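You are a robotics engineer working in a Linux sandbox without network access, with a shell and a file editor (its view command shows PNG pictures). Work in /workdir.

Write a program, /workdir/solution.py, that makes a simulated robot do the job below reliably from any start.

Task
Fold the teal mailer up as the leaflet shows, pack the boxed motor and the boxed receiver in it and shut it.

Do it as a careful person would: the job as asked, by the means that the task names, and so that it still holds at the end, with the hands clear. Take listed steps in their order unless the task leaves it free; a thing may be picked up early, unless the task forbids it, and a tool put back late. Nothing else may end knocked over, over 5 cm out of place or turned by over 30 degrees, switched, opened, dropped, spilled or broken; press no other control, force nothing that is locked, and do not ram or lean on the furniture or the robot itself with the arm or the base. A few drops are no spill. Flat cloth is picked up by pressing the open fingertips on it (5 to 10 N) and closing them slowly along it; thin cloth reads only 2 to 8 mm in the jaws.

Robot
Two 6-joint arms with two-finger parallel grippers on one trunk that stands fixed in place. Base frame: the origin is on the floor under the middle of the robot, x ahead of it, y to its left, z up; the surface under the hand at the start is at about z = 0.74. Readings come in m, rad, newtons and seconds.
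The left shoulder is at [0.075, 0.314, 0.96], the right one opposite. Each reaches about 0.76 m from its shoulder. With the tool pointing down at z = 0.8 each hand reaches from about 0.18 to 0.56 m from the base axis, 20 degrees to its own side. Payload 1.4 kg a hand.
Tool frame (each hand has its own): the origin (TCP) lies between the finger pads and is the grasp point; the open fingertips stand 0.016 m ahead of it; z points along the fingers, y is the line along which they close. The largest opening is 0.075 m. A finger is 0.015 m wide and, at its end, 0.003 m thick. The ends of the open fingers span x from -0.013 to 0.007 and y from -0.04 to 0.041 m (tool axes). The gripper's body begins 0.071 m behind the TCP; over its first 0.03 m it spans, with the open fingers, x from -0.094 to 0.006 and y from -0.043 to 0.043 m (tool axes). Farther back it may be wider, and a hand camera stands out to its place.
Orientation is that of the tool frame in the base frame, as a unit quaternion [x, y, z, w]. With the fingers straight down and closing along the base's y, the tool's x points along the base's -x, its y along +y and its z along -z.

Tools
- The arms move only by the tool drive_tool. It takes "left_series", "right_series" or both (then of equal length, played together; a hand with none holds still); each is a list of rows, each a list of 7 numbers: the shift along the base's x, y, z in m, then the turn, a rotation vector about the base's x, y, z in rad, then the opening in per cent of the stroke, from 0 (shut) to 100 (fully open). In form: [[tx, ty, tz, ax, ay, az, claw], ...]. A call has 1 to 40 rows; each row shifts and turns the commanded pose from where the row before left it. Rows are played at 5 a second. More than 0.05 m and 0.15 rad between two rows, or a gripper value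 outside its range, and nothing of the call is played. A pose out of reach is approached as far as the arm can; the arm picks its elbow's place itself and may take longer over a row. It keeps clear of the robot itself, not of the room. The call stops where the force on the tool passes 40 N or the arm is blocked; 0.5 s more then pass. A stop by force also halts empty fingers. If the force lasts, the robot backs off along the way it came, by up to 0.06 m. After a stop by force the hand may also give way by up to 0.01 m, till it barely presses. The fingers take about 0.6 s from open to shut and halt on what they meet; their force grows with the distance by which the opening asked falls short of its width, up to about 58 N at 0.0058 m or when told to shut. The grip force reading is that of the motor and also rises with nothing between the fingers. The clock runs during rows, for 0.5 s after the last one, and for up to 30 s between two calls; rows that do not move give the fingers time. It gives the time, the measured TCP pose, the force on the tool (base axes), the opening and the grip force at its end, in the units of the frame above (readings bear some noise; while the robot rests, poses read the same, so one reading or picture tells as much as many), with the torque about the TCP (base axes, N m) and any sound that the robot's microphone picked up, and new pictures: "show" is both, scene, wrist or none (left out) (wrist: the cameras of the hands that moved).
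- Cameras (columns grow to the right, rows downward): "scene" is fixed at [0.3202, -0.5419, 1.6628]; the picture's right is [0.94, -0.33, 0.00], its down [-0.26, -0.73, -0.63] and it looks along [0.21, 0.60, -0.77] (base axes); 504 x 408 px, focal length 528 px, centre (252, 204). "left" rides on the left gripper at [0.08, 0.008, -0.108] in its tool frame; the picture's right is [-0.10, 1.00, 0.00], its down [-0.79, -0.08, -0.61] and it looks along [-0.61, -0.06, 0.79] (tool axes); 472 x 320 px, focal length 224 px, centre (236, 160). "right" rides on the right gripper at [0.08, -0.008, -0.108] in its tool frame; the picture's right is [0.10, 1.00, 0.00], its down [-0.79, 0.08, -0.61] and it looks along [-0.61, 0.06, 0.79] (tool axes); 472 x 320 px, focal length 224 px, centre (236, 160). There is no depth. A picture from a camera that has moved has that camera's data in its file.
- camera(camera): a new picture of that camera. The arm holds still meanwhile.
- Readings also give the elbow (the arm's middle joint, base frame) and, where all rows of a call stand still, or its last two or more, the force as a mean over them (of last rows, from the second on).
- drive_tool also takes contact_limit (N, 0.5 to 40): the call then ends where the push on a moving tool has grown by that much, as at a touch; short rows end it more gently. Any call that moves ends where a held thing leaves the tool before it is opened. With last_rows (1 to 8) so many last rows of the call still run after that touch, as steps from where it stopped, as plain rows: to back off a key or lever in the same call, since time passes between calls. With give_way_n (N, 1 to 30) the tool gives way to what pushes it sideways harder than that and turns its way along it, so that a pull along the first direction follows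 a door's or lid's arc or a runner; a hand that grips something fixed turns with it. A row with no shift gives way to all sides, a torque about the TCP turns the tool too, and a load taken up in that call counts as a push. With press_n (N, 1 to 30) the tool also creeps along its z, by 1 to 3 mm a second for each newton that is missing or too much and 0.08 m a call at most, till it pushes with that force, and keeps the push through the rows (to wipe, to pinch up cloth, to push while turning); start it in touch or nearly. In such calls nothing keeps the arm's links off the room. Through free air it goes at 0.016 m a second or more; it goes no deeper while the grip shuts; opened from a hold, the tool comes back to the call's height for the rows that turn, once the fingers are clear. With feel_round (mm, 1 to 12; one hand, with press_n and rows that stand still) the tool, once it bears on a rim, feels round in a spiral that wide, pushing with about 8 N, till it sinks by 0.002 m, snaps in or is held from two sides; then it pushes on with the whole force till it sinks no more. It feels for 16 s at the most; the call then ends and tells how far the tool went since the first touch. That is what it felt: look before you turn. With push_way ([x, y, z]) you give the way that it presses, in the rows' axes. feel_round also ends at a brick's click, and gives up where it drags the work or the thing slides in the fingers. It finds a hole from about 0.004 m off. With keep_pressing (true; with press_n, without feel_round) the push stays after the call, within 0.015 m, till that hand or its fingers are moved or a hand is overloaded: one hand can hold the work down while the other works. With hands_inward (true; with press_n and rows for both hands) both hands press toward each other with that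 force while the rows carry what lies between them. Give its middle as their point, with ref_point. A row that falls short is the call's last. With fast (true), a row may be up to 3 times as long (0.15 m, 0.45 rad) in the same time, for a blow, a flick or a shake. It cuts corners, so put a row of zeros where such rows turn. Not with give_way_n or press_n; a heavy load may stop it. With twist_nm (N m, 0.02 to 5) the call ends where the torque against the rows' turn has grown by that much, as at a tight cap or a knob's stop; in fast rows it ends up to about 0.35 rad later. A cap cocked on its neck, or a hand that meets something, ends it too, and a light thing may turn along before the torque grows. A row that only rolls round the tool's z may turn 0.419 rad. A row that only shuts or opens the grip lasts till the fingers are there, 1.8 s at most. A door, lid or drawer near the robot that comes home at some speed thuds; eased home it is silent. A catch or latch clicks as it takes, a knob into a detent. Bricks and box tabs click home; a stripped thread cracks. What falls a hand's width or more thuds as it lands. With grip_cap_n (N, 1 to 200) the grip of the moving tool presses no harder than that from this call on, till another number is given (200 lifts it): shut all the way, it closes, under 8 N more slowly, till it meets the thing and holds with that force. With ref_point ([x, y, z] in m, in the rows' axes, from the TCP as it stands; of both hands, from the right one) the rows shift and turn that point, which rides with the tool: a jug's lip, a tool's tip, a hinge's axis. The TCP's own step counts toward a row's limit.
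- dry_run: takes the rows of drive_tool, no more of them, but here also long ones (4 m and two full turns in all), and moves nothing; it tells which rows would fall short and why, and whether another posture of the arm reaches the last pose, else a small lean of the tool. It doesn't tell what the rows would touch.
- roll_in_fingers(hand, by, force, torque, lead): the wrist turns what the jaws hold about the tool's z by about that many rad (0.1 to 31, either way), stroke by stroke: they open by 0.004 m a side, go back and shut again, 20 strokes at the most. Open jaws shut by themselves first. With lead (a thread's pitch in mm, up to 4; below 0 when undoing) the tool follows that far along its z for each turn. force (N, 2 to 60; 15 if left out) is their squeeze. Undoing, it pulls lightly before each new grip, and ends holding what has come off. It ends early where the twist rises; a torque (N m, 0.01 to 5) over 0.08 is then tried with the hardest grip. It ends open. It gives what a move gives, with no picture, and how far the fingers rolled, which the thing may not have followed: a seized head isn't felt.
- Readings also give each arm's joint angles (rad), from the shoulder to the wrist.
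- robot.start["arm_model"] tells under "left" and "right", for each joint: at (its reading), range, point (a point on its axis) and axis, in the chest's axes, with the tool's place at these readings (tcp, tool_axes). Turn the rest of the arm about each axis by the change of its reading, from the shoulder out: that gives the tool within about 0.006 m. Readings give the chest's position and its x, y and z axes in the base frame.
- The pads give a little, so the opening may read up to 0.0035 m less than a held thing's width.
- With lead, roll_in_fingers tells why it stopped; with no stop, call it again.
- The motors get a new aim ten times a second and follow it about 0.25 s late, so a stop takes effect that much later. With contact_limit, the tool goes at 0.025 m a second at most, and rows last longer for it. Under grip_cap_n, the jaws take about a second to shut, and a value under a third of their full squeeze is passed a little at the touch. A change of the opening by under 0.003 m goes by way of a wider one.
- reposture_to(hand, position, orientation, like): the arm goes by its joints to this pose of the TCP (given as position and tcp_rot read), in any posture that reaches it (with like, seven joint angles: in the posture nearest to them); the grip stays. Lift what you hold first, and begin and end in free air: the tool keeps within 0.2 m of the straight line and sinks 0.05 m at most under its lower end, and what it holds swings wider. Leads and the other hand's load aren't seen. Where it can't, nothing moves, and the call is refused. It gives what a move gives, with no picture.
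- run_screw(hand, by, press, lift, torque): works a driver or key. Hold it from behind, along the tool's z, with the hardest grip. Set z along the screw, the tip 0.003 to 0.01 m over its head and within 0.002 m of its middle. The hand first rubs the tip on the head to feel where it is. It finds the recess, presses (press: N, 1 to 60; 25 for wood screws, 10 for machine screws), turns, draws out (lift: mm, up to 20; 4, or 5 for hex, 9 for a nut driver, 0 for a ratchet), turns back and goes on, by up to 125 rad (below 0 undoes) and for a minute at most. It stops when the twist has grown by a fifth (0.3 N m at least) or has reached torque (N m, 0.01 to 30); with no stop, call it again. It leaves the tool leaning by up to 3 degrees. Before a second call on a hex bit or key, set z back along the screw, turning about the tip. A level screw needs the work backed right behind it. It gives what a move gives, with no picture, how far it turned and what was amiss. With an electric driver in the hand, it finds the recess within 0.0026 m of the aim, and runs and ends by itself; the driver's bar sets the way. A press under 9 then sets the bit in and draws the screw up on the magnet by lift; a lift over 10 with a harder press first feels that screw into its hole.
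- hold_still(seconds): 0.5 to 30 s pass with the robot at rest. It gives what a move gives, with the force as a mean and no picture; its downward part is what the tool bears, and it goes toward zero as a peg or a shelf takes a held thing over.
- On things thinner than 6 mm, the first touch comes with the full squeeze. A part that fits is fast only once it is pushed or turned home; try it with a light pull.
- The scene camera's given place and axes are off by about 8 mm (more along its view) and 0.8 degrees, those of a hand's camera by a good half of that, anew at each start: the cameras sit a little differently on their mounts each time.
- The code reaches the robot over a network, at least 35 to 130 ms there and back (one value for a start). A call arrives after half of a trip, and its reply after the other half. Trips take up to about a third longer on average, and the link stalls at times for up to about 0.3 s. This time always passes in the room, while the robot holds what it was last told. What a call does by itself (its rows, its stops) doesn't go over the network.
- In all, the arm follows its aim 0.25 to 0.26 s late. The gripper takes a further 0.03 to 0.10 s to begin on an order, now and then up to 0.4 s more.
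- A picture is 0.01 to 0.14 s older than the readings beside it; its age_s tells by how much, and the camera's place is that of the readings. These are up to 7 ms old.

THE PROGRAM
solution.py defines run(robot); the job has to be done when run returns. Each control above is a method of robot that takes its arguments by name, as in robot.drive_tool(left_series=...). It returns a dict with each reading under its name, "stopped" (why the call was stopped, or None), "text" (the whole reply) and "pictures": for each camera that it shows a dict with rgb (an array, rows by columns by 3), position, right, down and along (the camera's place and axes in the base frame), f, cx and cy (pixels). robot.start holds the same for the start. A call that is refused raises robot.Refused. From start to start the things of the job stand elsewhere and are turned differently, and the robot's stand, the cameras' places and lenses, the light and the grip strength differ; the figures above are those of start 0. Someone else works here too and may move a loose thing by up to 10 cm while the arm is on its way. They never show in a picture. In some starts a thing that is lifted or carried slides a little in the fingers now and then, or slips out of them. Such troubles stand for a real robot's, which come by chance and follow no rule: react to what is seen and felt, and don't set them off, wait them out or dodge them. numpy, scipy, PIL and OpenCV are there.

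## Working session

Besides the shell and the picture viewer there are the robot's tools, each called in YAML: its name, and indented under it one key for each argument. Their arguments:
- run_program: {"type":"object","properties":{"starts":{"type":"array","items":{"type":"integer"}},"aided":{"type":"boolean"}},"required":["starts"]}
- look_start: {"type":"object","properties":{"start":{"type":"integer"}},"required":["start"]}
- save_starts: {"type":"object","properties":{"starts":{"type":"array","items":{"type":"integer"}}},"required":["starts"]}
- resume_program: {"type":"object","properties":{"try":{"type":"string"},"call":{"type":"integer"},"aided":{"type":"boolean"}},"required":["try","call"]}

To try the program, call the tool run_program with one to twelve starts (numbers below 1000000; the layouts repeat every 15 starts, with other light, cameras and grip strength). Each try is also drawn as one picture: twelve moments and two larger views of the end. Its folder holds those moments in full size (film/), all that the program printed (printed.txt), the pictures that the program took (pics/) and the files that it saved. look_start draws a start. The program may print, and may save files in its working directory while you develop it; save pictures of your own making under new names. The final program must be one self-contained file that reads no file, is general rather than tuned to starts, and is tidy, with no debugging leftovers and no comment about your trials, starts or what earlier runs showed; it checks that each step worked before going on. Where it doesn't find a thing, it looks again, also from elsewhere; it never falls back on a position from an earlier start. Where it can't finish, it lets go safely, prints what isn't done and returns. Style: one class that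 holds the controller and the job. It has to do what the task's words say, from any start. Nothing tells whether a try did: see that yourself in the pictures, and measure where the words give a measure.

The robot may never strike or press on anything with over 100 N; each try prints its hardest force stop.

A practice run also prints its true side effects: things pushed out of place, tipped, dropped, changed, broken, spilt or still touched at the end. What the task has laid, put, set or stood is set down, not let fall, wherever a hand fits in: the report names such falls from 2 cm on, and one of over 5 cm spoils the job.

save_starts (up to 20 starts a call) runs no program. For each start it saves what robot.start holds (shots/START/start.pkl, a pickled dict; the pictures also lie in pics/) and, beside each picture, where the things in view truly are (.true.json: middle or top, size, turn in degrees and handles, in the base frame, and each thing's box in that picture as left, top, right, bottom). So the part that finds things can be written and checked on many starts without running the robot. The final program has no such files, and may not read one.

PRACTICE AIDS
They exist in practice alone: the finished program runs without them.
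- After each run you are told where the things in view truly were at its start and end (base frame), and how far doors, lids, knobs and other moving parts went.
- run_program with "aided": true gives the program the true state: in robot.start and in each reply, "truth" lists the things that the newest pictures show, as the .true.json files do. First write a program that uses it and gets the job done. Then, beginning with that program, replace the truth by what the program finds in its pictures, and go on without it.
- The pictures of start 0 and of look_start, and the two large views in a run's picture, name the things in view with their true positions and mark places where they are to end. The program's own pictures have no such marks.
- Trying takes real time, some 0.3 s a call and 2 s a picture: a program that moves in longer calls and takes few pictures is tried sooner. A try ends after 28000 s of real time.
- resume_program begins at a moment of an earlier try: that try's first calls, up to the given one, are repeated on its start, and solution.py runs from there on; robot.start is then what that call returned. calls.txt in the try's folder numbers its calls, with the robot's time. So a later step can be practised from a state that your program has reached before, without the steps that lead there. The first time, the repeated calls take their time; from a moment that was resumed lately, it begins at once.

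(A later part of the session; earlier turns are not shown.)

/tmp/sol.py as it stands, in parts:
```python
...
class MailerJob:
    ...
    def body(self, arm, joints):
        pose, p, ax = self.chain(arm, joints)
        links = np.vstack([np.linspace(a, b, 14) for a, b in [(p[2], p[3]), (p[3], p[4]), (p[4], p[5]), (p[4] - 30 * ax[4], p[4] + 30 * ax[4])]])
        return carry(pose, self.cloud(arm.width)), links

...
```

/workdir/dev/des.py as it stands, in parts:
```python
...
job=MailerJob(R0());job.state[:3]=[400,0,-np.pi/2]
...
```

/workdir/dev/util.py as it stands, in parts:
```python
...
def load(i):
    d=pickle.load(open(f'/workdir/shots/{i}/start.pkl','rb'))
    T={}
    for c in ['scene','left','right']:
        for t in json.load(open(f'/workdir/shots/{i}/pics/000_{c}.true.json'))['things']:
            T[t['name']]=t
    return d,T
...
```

```bash
cd /workdir/dev; cat > d5.py <<'EOF'
from d2 import *
import collections
D=pickle.load(open('/workdir/runs/042_start3/probe.pkl','rb'));print(collections.Counter(d[1] for d in D))
arm=job.arms[1];arm.width=0
for k,why,q in sorted(D,key=lambda d:d[2][2]):
    if k<2 or 'body' not in why: continue
    h,l=job.body(arm,q);i=h[:,0].argmin();l=l[14:];n=l[:,0].argmin()
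    print('J3 %.2f J4 %.2f'%(q[2],q[3]),'hand',h[i].round(),'link',l[n].round())
EOF
python3 d5.py
```

```text
Counter({"the arm would meet the robot's body": 63, 'the arm would meet the other arm': 13, 'joint 3 at its end (1 is at the shoulder)': 6, 'ok': 6, 'joint 6 at its end (1 is at the shoulder)': 1, 'joint 4 at its end (1 is at the shoulder)': 1})
J3 2.35 J4 0.23 hand [171. -75. 883.] link [ 204.  -85. 1047.]
J3 2.36 J4 -0.08 hand [146.   1. 857.] link [ 221.  -89. 1022.]
J3 2.39 J4 0.38 hand [165.  -7. 884.] link [ 210.  -98. 1045.]
J3 2.39 J4 0.33 hand [168.  -7. 889.] link [ 202.  -89. 1034.]
J3 2.43 J4 0.00 hand [162. -54. 990.] link [ 190.  -89. 1028.]
J3 2.44 J4 0.63 hand [ 120. -245.  968.] link [ 196. -140. 1098.]
J3 2.45 J4 0.46 hand [  69. -148.  919.] link [ 194. -111. 1058.]
J3 2.45 J4 0.29 hand [ 157. -230.  898.] link [ 213. -113. 1030.]
J3 2.46 J4 0.32 hand [  99. -178.  923.] link [ 197. -122. 1067.]
J3 2.47 J4 1.07 hand [ 110. -281. 1010.] link [ 239. -348.  959.]
J3 2.50 J4 0.07 hand [  80. -135.  910.] link [ 172. -118. 1064.]
J3 2.53 J4 0.57 hand [ 67. -70. 993.] link [ 181. -175. 1108.]
J3 2.59 J4 -0.51 hand [ 137. -135.  809.] link [ 173. -115.  989.]
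J3 2.60 J4 0.55 hand [  72. -233.  976.] link [ 164. -232. 1127.]
J3 2.61 J4 -0.50 hand [ 141. -138.  830.] link [ 222. -160.  986.]
J3 2.61 J4 0.68 hand [ 48. -71. 909.] link [ 123. -148. 1089.]
J3 2.63 J4 -0.46 hand [146. -64. 822.] link [ 189. -139. 1000.]
J3 2.65 J4 -0.33 hand [ 137. -141.  870.] link [ 196. -170. 1039.]
J3 2.65 J4 0.60 hand [ 150. -215.  931.] link [ 185. -224. 1094.]
J3 2.66 J4 -0.34 hand [ 26.  22. 892.] link [ 102. -117. 1035.]
J3 2.66 J4 -0.40 hand [ 138. -106.  950.] link [ 163. -134. 1009.]
J3 2.66 J4 -0.56 hand [142. -69. 925.] link [ 163. -130.  993.]
J3 2.69 J4 -0.37 hand [143. -13. 917.] link [ 179. -155. 1014.]
J3 2.69 J4 0.43 hand [ 153. -111.  981.] link [ 195. -232. 1077.]
J3 2.69 J4 0.58 hand [ 140. -134.  941.] link [ 181. -214. 1078.]
J3 2.70 J4 -1.26 hand [ 82. -14. 964.] link [ 107. -112.  964.]
J3 2.70 J4 0.71 hand [ 129. -159.  953.] link [ 169. -233. 1094.]
J3 2.71 J4 0.66 hand [  33. -163.  985.] link [ 135. -234. 1111.]
J3 2.73 J4 -0.24 hand [ 136. -122.  982.] link [ 160. -160. 1024.]
J3 2.74 J4 0.02 hand [ 138. -301.  859.] link [ 224. -243. 1015.]
J3 2.76 J4 -0.55 hand [ 150. -105.  855.] link [ 213. -211.  989.]
J3 2.78 J4 -0.56 hand [ 149. -104.  834.] link [ 191. -192.  997.]
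J3 2.79 J4 -0.22 hand [ 89. -97. 910.] link [ 196. -206.  999.]
J3 2.80 J4 -0.12 hand [ 132. -271.  883.] link [ 212. -314. 1029.]
J3 2.80 J4 -0.30 hand [ 134. -256.  831.] link [ 198. -210.  997.]
J3 2.80 J4 0.19 hand [  75. -135. 1007.] link [ 112. -181. 1061.]
J3 2.82 J4 0.04 hand [ 175. -231.  846.] link [ 204. -241. 1012.]
J3 2.83 J4 -0.91 hand [ 83. -81. 915.] link [ 115. -148.  964.]
J3 2.83 J4 -0.32 hand [ 137. -269.  827.] link [ 191. -214.  995.]
J3 2.83 J4 0.29 hand [  83. -220.  899.] link [ 206. -298. 1025.]
J3 2.83 J4 0.68 hand [ 105. -363.  906.] link [ 136. -287. 1089.]
J3 2.83 J4 0.04 hand [  45. -161.  994.] link [  81. -186. 1062.]
J3 2.84 J4 -0.90 hand [ 118. -169.  772.] link [ 153. -170.  955.]
J3 2.84 J4 0.20 hand [  68. -228.  899.] link [ 126. -225. 1074.]
J3 2.84 J4 0.35 hand [  55. -240.  911.] link [  88. -249. 1093.]
J3 2.84 J4 -0.14 hand [  51. -115.  991.] link [  92. -173. 1042.]
J3 2.84 J4 1.02 hand [  71. -364.  874.] link [ 149. -324. 1077.]
J3 2.85 J4 -0.07 hand [ 154. -105.  919.] link [ 186. -231. 1019.]
J3 2.85 J4 -0.33 hand [ 133. -296.  816.] link [ 209. -262.  985.]
J3 2.88 J4 -0.98 hand [ 123. -136.  904.] link [ 135. -173.  968.]
J3 2.89 J4 -0.60 hand [  72. -107.  995.] link [ 103. -175. 1020.]
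J3 2.89 J4 -0.09 hand [  57. -112.  935.] link [ 142. -219. 1041.]
J3 2.90 J4 0.19 hand [  22. -153.  988.] link [ 121. -248. 1068.]
J3 2.91 J4 -0.24 hand [ 109. -140. 1004.] link [ 125. -201. 1033.]
J3 2.97 J4 -0.17 hand [ 130. -308.  850.] link [ 148. -240. 1020.]
J3 2.99 J4 -0.04 hand [ 105. -121.  969.] link [ 117. -249. 1043.]
J3 3.01 J4 -0.43 hand [ 138. -270.  824.] link [ 155. -265. 1011.]
J3 3.01 J4 -1.38 hand [ 126. -168.  923.] link [ 132. -209.  962.]
J3 3.01 J4 -0.76 hand [ 148. -156.  815.] link [ 164. -255.  978.]
J3 3.02 J4 -0.55 hand [ 170. -207.  847.] link [ 167. -274.  986.]
J3 3.03 J4 -0.39 hand [ 159. -341.  893.] link [ 170. -304.  975.]
J3 3.04 J4 -0.80 hand [ 144. -200.  850.] link [ 159. -284.  998.]
J3 3.06 J4 -1.02 hand [ 124. -206.  920.] link [ 128. -224.  974.]
```

```bash
cd /workdir; ls -la src src/x dev; wc -l src/*.py
```

```text
dev:
total 172
drwxr-xr-x 2 agent agent  4096 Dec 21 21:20 .
drwxr-xr-x 8 agent agent  4096 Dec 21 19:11 ..
-rw-r--r-- 1 agent agent  1346 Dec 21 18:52 a1.py
-rw-r--r-- 1 agent agent  4420 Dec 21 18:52 a2.py
-rw-r--r-- 1 agent agent  2156 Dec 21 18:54 a3.py
-rw-r--r-- 1 agent agent  2318 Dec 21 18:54 a4.py
-rw-r--r-- 1 agent agent  1085 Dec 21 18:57 a5.py
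-rw-r--r-- 1 agent agent   863 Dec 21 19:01 a6.py
-rw-r--r-- 1 agent agent  1476 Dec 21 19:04 a7.py
-rw-r--r-- 1 agent agent   939 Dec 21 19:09 a8.py
-rw-r--r-- 1 agent agent  1540 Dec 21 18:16 arm.py
-rw-r--r-- 1 agent agent   406 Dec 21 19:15 d1.py
-rw-r--r-- 1 agent agent  2228 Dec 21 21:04 d2.py
-rw-r--r-- 1 agent agent   367 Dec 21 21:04 d3.py
-rw-r--r-- 1 agent agent   518 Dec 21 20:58 d4.py
-rw-r--r-- 1 agent agent   410 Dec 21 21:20 d5.py
-rw-r--r-- 1 agent agent  2470 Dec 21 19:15 des.py
-rw-r--r-- 1 agent agent  1079 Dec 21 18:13 e1.py
-rw-r--r-- 1 agent agent   617 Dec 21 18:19 e2.py
-rw-r--r-- 1 agent agent   405 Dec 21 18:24 e3.py
-rw-r--r-- 1 agent agent   525 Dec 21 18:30 e4.py
-rw-r--r-- 1 agent agent   641 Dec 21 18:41 e5.py
-rw-r--r-- 1 agent agent   993 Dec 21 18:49 e6.py
-rw-r--r-- 1 agent agent   717 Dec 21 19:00 e7.py
-rw-r--r-- 1 agent agent   581 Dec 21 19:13 ed.py
-rw-r--r-- 1 agent agent 12002 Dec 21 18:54 fits.pkl
-rw-r--r-- 1 agent agent  1320 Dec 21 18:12 kin.py
-rwxr-xr-x 1 agent agent   159 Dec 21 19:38 l.sh
-rw-r--r-- 1 agent agent  1758 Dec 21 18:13 lib0.py
-rw-r--r-- 1 agent agent  3799 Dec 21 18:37 lib1.py
-rwxr-xr-x 1 agent agent    75 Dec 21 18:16 mk.sh
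-rw-r--r-- 1 agent agent   945 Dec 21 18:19 mont.py
-rw-r--r-- 1 agent agent   194 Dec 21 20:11 o1.py
-rw-r--r-- 1 agent agent   506 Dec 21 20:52 o2.py
-rw-r--r-- 1 agent agent  2932 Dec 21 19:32 opt.py
-rw-r--r-- 1 agent agent   962 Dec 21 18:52 poses.pkl
-rwxr-xr-x 1 agent agent  2285 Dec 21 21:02 sim.py
-rw-r--r-- 1 agent agent  1462 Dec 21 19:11 t1.py
-rw-r--r-- 1 agent agent  1056 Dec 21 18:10 util.py
-rwxr-xr-x 1 agent agent  1026 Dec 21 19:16 v.py

src:
total 92
drwxr-xr-x 3 agent agent  4096 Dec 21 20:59 .
drwxr-xr-x 8 agent agent  4096 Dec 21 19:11 ..
-rw-r--r-- 1 agent agent  6433 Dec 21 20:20 0_head.py
-rw-r--r-- 1 agent agent  9506 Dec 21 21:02 1_arm.py
-rw-r--r-- 1 agent agent 17076 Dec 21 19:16 2_see.py
-rw-r--r-- 1 agent agent  6821 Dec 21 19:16 3_cal.py
-rw-r--r-- 1 agent agent  2365 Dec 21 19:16 4_lay.py
-rw-r--r-- 1 agent agent  4576 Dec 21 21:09 5_tools.py
-rw-r--r-- 1 agent agent    44 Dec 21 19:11 9_tail.py
-rw-r--r-- 1 agent agent  5795 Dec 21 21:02 dev.py
-rw-r--r-- 1 agent agent   581 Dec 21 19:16 ed.py
-rwxr-xr-x 1 agent agent  1132 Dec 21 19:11 mk.py
drwxr-xr-x 2 agent agent  4096 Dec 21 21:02 x

src/x:
total 16
drwxr-xr-x 2 agent agent 4096 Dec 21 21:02 .
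drwxr-xr-x 3 agent agent 4096 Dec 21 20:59 ..
-rw-r--r-- 1 agent agent  982 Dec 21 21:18 a.py
-rw-r--r-- 1 agent agent  812 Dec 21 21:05 b.py
  148 src/0_head.py
  168 src/1_arm.py
  297 src/2_see.py
  114 src/3_cal.py
   42 src/4_lay.py
   82 src/5_tools.py
    3 src/9_tail.py
  104 src/dev.py
   10 src/ed.py
   24 src/mk.py
  992 total
```

```bash
cd /workdir/src; cat 0_head.py 1_arm.py
```

```text
"""Fold a roll-end mailer, pack two boxed parts in it and shut it.

Lengths are in mm and forces in N. The mailer's frame has its origin under the middle of its
floor, x to the right-hand wall, y to the lid and z up. Moves are written for the right hand
(side +1) and mirrored for the left one (side -1). A tool pose is that of the fingertips.
"""
from functools import partial
from types import SimpleNamespace

import cv2
import numpy as np
from scipy.ndimage import map_coordinates
from scipy.spatial.transform import Rotation

RIGHT, LEFT = 1, -1
HANDS = {RIGHT: 'right', LEFT: 'left'}
TABLE = 740.0
CARD = 3.0
TIP_AHEAD = 16.0
STROKE = 75.0
X, Y, Z = np.eye(3)

JOINTS = [0, 1, 3, 4, 5, 6]
STIFFNESS = np.array([80, 80, 80, 10, 10, 10]) * 1e3
FRICTION = np.array([4.5, 12, 9.5, 8, 7.5, 7]) * 1e-3
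# Spread of the arm's errors: joint zeros, joint gains, sag, place of the base, camera mount.
ERROR_SPREAD = np.r_[[.05] * 6, [.015] * 6, .003, .003, .015, .015, [4] * 3, [.005] * 3,
                     [5] * 3, [.01] * 3]
LINK_WEIGHTS = np.triu(np.tile([1.5, 1, .5, 1.2], (4, 1))) * 9.81e-3
USUAL_POSTURE = np.array([.4, .8, 1.3, .8, 1.57, 0])
# One finger's cross-sections: distance behind the tip, least x, thickness.
FINGER = np.array([(0, -7, 2.5), (21, -26, 8), (33, -40, 13), (45, -60, 22), (54, -82, 28),
                   (63, -100, 28), (72, -100, 28)])
FINGER_EDGES = np.array([(x, sign * np.interp(behind, FINGER[:, 0], FINGER[:, 2]), -behind)
                         for behind in range(55) for sign in (1, -1)
                         for x in np.linspace(np.interp(behind, FINGER[:, 0], FINGER[:, 1]), 6, 5)])
TIP_CORNER = np.array([5.5, 1.3, 0])

# The flat blank. Each panel: parent, direction away from its crease, place of the crease, outline.
BLANK = {
    'floor': (None, None, 0, [(-83.2, -44.5), (83.2, -44.5), (83.2, 44.5), (-83.2, 44.5)]),
    'front': ('floor', -Y, 44.5, [(80, -44.5), (-80, -44.5), (-80, -100.1), (-10.7, -100.1),
                                  (-7.6, -92.4), (0, -89.3), (7.6, -92.4), (10.7, -100.1),
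                                  (80, -100.1)]),
    'back': ('floor', Y, 44.5, [(-80, 44.5), (80, 44.5), (80, 101.3), (-80, 101.3)]),
    'lid': ('back', Y, 101.3, [(-72, 101.3), (72, 101.3), (72, 187.1), (-72, 187.1)]),
    'tuck': ('lid', Y, 187.1, [(-66.4, 187.1), (66.4, 187.1), (66.4, 220), (61.8, 229.2),
                               (52, 237.5), (-52, 237.5), (-61.8, 229.2), (-66.4, 220)]),
}
for _s in HANDS:
    for _name, _parent, _crease, _outline in [
        ('front ear', 'front', 80, [(80, -98.3), (95, -97.1), (119, -82.6), (119, -52),
                                    (115, -47.5), (80, -47.5)]),
        ('back ear', 'back', 80, [(80, 47.5), (115, 47.5), (119, 52), (119, 82.6), (95, 97.1),
                                  (80, 98.3)]),
        ('wing', 'lid', 72, [(72, 105), (78, 105.5), (88, 109.2), (98, 115.2), (109.2, 127),
                             (118.8, 141), (118.8, 164), (72, 179.3)]),
        ('outer', 'floor', 83.2, [(83.2, -45.6), (140.2, -45.6), (140.2, 45.6), (83.2, 45.6)]),
        ('top', ('outer', _s), 140.2, [(140.2, -41.6), (147.1, -41.3), (147.1, 41.3),
                                       (140.2, 41.6)]),
        ('inner', ('top', _s), 147.1, [(147.1, -41.3), (200, -38.7), (200, 38.7), (147.1, 41.3)]),
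    ]:
        BLANK[_name, _s] = (_parent, _s * X, _crease, [(_s * x, y) for x, y in _outline[::_s]])
PANELS = list(BLANK)
CREASE_MOMENT = 1.4  # N mm for each mm of a crease, once it yields
BLANK_MIDDLE = np.array([0, 45., 0])

# Places over the blank's middle, and attitudes, from which the hand cameras are calibrated.
FIRST_VIEWS = [((120, -90, 130), (20, 40, 25)), ((110, -60, 80), (15, 50, 0)), ((150, -50, 70), (45, 80, 5)),
               ((120, -120, 80), (35, 15, 55)), ((130, -40, 60), (25, 45, 30))]
CLOSE_VIEWS = [((100, -90, 90), (10, 40, 20)), ((170, -50, 45), (45, 90, 0)), ((120, -130, 50), (40, 5, 75)),
               ((90, 0, 60), (55, 85, 5)), ((90, -70, 45), (25, 20, -20)), ((110, -30, 130), (35, 50, 30)),
               ((200, -60, 60), (15, 60, 10))]


class Failed(Exception):
    """A step did not work."""


def frame(rotation=np.eye(3), place=(0, 0, 0)):
    result = np.eye(4)
    result[:3, :3], result[:3, 3] = rotation, place
    return result


def spin(vector):
    """Rotation matrix of a rotation vector."""
    return cv2.Rodrigues(np.asarray(vector, float))[0]


def turn(axis, degrees):
    return spin(np.asarray(axis) * np.radians(degrees))


def turn_between(start, end):
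    """Rotation vector that takes one frame's axes to another's."""
    r = end[:3, :3] @ start[:3, :3].T
    half = np.array([r[2, 1] - r[1, 2], r[0, 2] - r[2, 0], r[1, 0] - r[0, 1]]) / 2
    sine = np.sqrt(half @ half) + 1e-12
    return half * np.arctan2(sine, (r.trace() - 1) / 2) / sine


def cross(a, b):
    return a[..., [1, 2, 0]] * b[..., [2, 0, 1]] - a[..., [2, 0, 1]] * b[..., [1, 2, 0]]


def hinge(axis, point, radians):
    rotation = spin(axis * radians)
    return frame(rotation, point - rotation @ point)


def carry(pose, points):
    return np.asarray(points, float) @ pose[:3, :3].T + pose[:3, 3]


def nudge(pose, twist):
    """A pose shifted by twist[:3] and turned about its own origin by twist[3:]."""
    return frame(spin(twist[3:]) @ pose[:3, :3], pose[:3, 3] + twist[:3])


def twist_between(start, end):
    return np.concatenate([end[:3, 3] - start[:3, 3], turn_between(start, end)])


def attitude(tilt, heading, yaw, skew=0):
    """Axes of the right tool: its camera yawed from the front to the right, its tip tilted
    towards a heading (0 to the lid, 90 to the left), and a last turn about the closing line."""
    return (turn(turn(Z, heading) @ X, tilt) @ turn(Z, yaw + 90) @ np.diag([-1., 1, -1])
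            @ turn(Y, skew))


def wrap(degrees, period=360):
    return (degrees + period / 2) % period - period / 2


class MailerJob:
    """The controller of both arms, the cameras' model of the mailer, and the job's steps."""

    def __init__(self, robot):
        self.robot = robot
        self.reading = robot.start
        self.arms = {side: self.new_arm(side) for side in HANDS}
        self.scene_error = np.zeros(6)
        self.state = np.zeros(2 + len(PANELS))
        self.spread = np.diag(np.r_[400, 400, .01, [1e-6] * (len(PANELS) - 1)])
        self.sightings, self.blank_places, self.fingertips = [], [], {}
        self.build_blank()

    # ---- The arms' geometry ----

    def new_arm(self, side):
        model = self.reading['arm_model'][HANDS[side]]
        chest = np.array(self.reading['chest position']) * 1e3
        axes = np.array(model['axis'])[JOINTS]
        tool = frame(Rotation.from_matrix(np.array(model['tool_axes']).T).as_matrix(),
                     np.array(model['tcp']) * 1e3 + chest) @ frame(place=TIP_AHEAD * Z)
        arm = SimpleNamespace(
            side=side, name=HANDS[side], zero=np.array(model['at'])[JOINTS], tool=tool,
            limits=np.array(model['range'])[JOINTS], axes=axes / np.linalg.norm(axes, axis=1)[:, None],
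            points=np.array(model['point'])[JOINTS] * 1e3 + chest, errors=np.zeros(len(ERROR_SPREAD)),
            local=np.zeros(6), way=np.zeros(6), force=np.zeros(3))
        arm.screws = np.array([(hinge(axis, point, np.pi / 2) - hinge(axis, point, -np.pi / 2)) / 2
                               for axis, point in zip(arm.axes, arm.points)])
        arm.opening = min(STROKE, self.reading[arm.name + '_gripper_width'] * 1e3)
        self.read_arm(arm)
        arm.aim, arm.wanted = arm.read, arm.joints
        arm.goal = self.true_pose(arm, arm.joints)
        arm.mount = np.linalg.inv(arm.read) @ self.given_camera(self.reading['pictures'][arm.name])
        return arm

    def read_arm(self, arm):
        reading = self.reading
        arm.read = frame(Rotation.from_quat(reading[arm.name + '_tcp_rot']).as_matrix(),
                         np.array(reading[arm.name + '_position']) * 1e3) @ frame(place=TIP_AHEAD * Z)
        arm.joints = self.solve(arm, arm.read, np.array(reading[arm.name + '_joint angles'])[JOINTS])[0]
        arm.width = reading[arm.name + '_gripper_width'] * 1e3

    @staticmethod
    def chain(arm, joints):
        """The ideal arm's tip pose, with a point on each joint's axis and those axes."""
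        angles = (joints - arm.zero)[:, None, None]
        links = np.eye(4) + np.sin(angles) * arm.screws + (1 - np.cos(angles)) * (arm.screws @ arm.screws)
        for index in range(1, 6):
            links[index] = links[index - 1] @ links[index]
        points = (links[:, :3, :3] @ arm.points[..., None])[..., 0] + links[:, :3, 3]
        return links[5] @ arm.tool, points, (links[:, :3, :3] @ arm.axes[..., None])[..., 0]

    def levers(self, arm, joints):
        """How the tip moves with each joint."""
        pose, points, axes = self.chain(arm, joints)
        return cross(axes, pose[:3, 3] - points)

    def solve(self, arm, target, joints):
        """The ideal arm's joint angles for a tip pose, and how far they fall short of it."""
        scale = np.r_[1, 1, 1, 200, 200, 200]
        for _ in range(50):
            pose, points, axes = self.chain(arm, joints)
            miss = twist_between(pose, target) * scale
            if np.linalg.norm(miss) < .01:
                break
            slope = np.hstack([cross(axes, pose[:3, 3] - points), 200 * axes]).T
            step = np.linalg.solve(slope.T @ slope + 10 * np.eye(6), slope.T @ miss)
            joints = joints + step * min(1, .4 / np.abs(step).max())
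        return joints, np.linalg.norm(miss)

    def joint_errors(self, arm, joints, errors):
        """By how much the joints truly stand off their readings."""
        pose, points, axes = self.chain(arm, joints)
        middles = np.vstack([(points[1:4] + points[2:5]) / 2, carry(pose, (-35, 0, -130))])
        levers = np.einsum('jk,jki->ji', LINK_WEIGHTS, middles - points[1:5, None])
        result = errors[:6] + errors[6:12] * (joints - USUAL_POSTURE)
        result[1:5] += errors[12:16] * cross(levers, axes[1:5])[:, 2]
        return result

    @staticmethod
    def base_error(errors):
        middle = frame(place=(400, 0, TABLE))
        return nudge(middle, errors[16:22]) @ np.linalg.inv(middle)

    def true_pose(self, arm, joints, errors=None):
        errors = arm.errors if errors is None else errors
        pose = self.chain(arm, joints + self.joint_errors(arm, joints, errors))[0]
        return nudge(self.base_error(errors) @ pose, arm.local)

    def joints_for(self, arm, pose, near):
        """The readings at which the tip truly has this pose."""
        ideal = np.linalg.inv(self.base_error(arm.errors)) @ nudge(pose, -arm.local)
        true, miss = self.solve(arm, ideal, near)
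        joints = true - self.joint_errors(arm, true, arm.errors)
        joints = true - self.joint_errors(arm, joints, arm.errors)
        if miss > .5 or (joints < arm.limits[:, 0] + .03).any() or (joints > arm.limits[:, 1] - .03).any():
            self.log('UNREACH', arm.name, carry(np.linalg.inv(self.mailer()), pose[:3, 3]), joints, miss)  #D
            raise Failed(f'the {arm.name} hand cannot reach its place')
        return joints

    def tip(self, side):
        """Where the fingertips are, in the mailer's frame as the right hand would have it."""
        arm = self.arms[side]
        place = self.true_pose(arm, arm.joints)[:3, 3]
        return carry(np.linalg.inv(self.mailer()), place) * (side, 1, 1)

    # ---- Motion ----

    def at(self, side, place, axes, opening=0, push=(0, 0, 0), origin=None):
        """A waypoint from its right-handed description in the mailer's (or another) frame."""
        origin = self.mailer() if origin is None else origin
        mirror = np.diag([side, 1., 1])
        pose = origin @ frame(mirror @ axes @ np.diag([1., side, 1]), mirror @ place)
        return SimpleNamespace(pose=pose, opening=opening, push=origin[:3, :3] @ mirror @ push)

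    def plan(self, arm, waypoints, pace):
        """Rows through the waypoints that allow for the joints' friction and for the push."""
        steps, last = [], SimpleNamespace(pose=arm.goal, opening=arm.opening, push=arm.force)
        for point in waypoints:
            twist = twist_between(last.pose, point.pose)
            length = max(np.linalg.norm(twist[:3]) / pace, np.linalg.norm(twist[3:]) / min(.12, pace / 150),
                         np.linalg.norm(point.push - last.push) / 3, 1)
            shares = np.linspace(0, 1, int(np.ceil(length - .01)) + 1)[1:]
            if point is waypoints[-1] and np.linalg.norm(twist[:3]) / len(shares) > 8:
                shares = np.r_[shares[:-1], 1 - np.array([.4, .12, 0]) / len(shares)]
            steps += [(nudge(last.pose, twist * share), point.opening,
                       last.push + (point.push - last.push) * share) for share in shares]
            last = point
        after = SimpleNamespace(**vars(arm))
        rows = []
        for pose, opening, push in steps:
            joints = self.joints_for(arm, pose, after.wanted)
            after.way = np.clip(after.way + (joints - after.wanted) / .002, -1, 1)
            lead = FRICTION * after.way + self.levers(arm, joints) @ push / STIFFNESS
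            aim = self.chain(arm, joints + lead)[0]
            after.rows = getattr(after, 'rows', [])[:len(rows)] + [(joints, joints + lead, opening)]  #D
            twist = twist_between(*(pose @ frame(place=-TIP_AHEAD * Z) for pose in (after.aim, aim)))
            parts = int(max(np.linalg.norm(twist[:3]) / 49, np.linalg.norm(twist[3:]) / .148)) + 1
            rows += [[*(twist[:3] / 1e3 / parts), *(twist[3:] / parts), opening / STROKE * 100]] * parts
            after.aim, after.wanted, after.goal, after.opening, after.force = aim, joints, pose, opening, push
        return rows, after

    def move(self, paths, pace=35, **options):
        """Take one or both hands through waypoints at `pace` mm a row."""
        plans = {side: self.plan(self.arms[side], path, pace) for side, path in paths.items()}
        count = max(len(rows) for rows, _ in plans.values())
        series = {}
        for side, (rows, after) in plans.items():
            rows += [[0] * 6 + rows[-1][6:]] * (count - len(rows))
            series[after.name + '_series'] = np.array(rows, float).tolist()
            vars(self.arms[side]).update(vars(after))
        for first in range(0, count, 40):
            self.reading = self.robot.drive_tool(
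                **{name: rows[first:first + 40] for name, rows in series.items()}, **options)
            self.calls += 1  #D
            for arm in self.arms.values():
                self.read_arm(arm)
            self.trace(paths)  #D
            if self.reading['stopped'] or 'approached as far' in self.reading['text']:
                for side in paths:
                    self.start_afresh(self.arms[side])
                raise Failed('an arm was stopped on its way')

    def start_afresh(self, arm):
        """After a stop the robot aims at where the hand is."""
        arm.aim, arm.wanted, arm.goal = arm.read, arm.joints, self.true_pose(arm, arm.joints)
        arm.way, arm.force = np.zeros(6), np.zeros(3)

    def felt(self, side):
        """The force that the tip exerts, from how far the joints trail their aims (base axes)."""
        arm = self.arms[side]
        trail = self.solve(arm, arm.aim, arm.joints)[0] - arm.joints - FRICTION * arm.way
        return np.linalg.lstsq(self.levers(arm, arm.joints) / (STIFFNESS * FRICTION)[:, None],
                               trail / FRICTION, rcond=None)[0]

    def here(self, side, shift=(0, 0, 0), opening=None):
        """The hand's present goal as a waypoint, shifted along the base's axes."""
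        arm = self.arms[side]
        return SimpleNamespace(pose=frame(place=shift) @ arm.goal, push=np.zeros(3),
                               opening=arm.opening if opening is None else opening)
```

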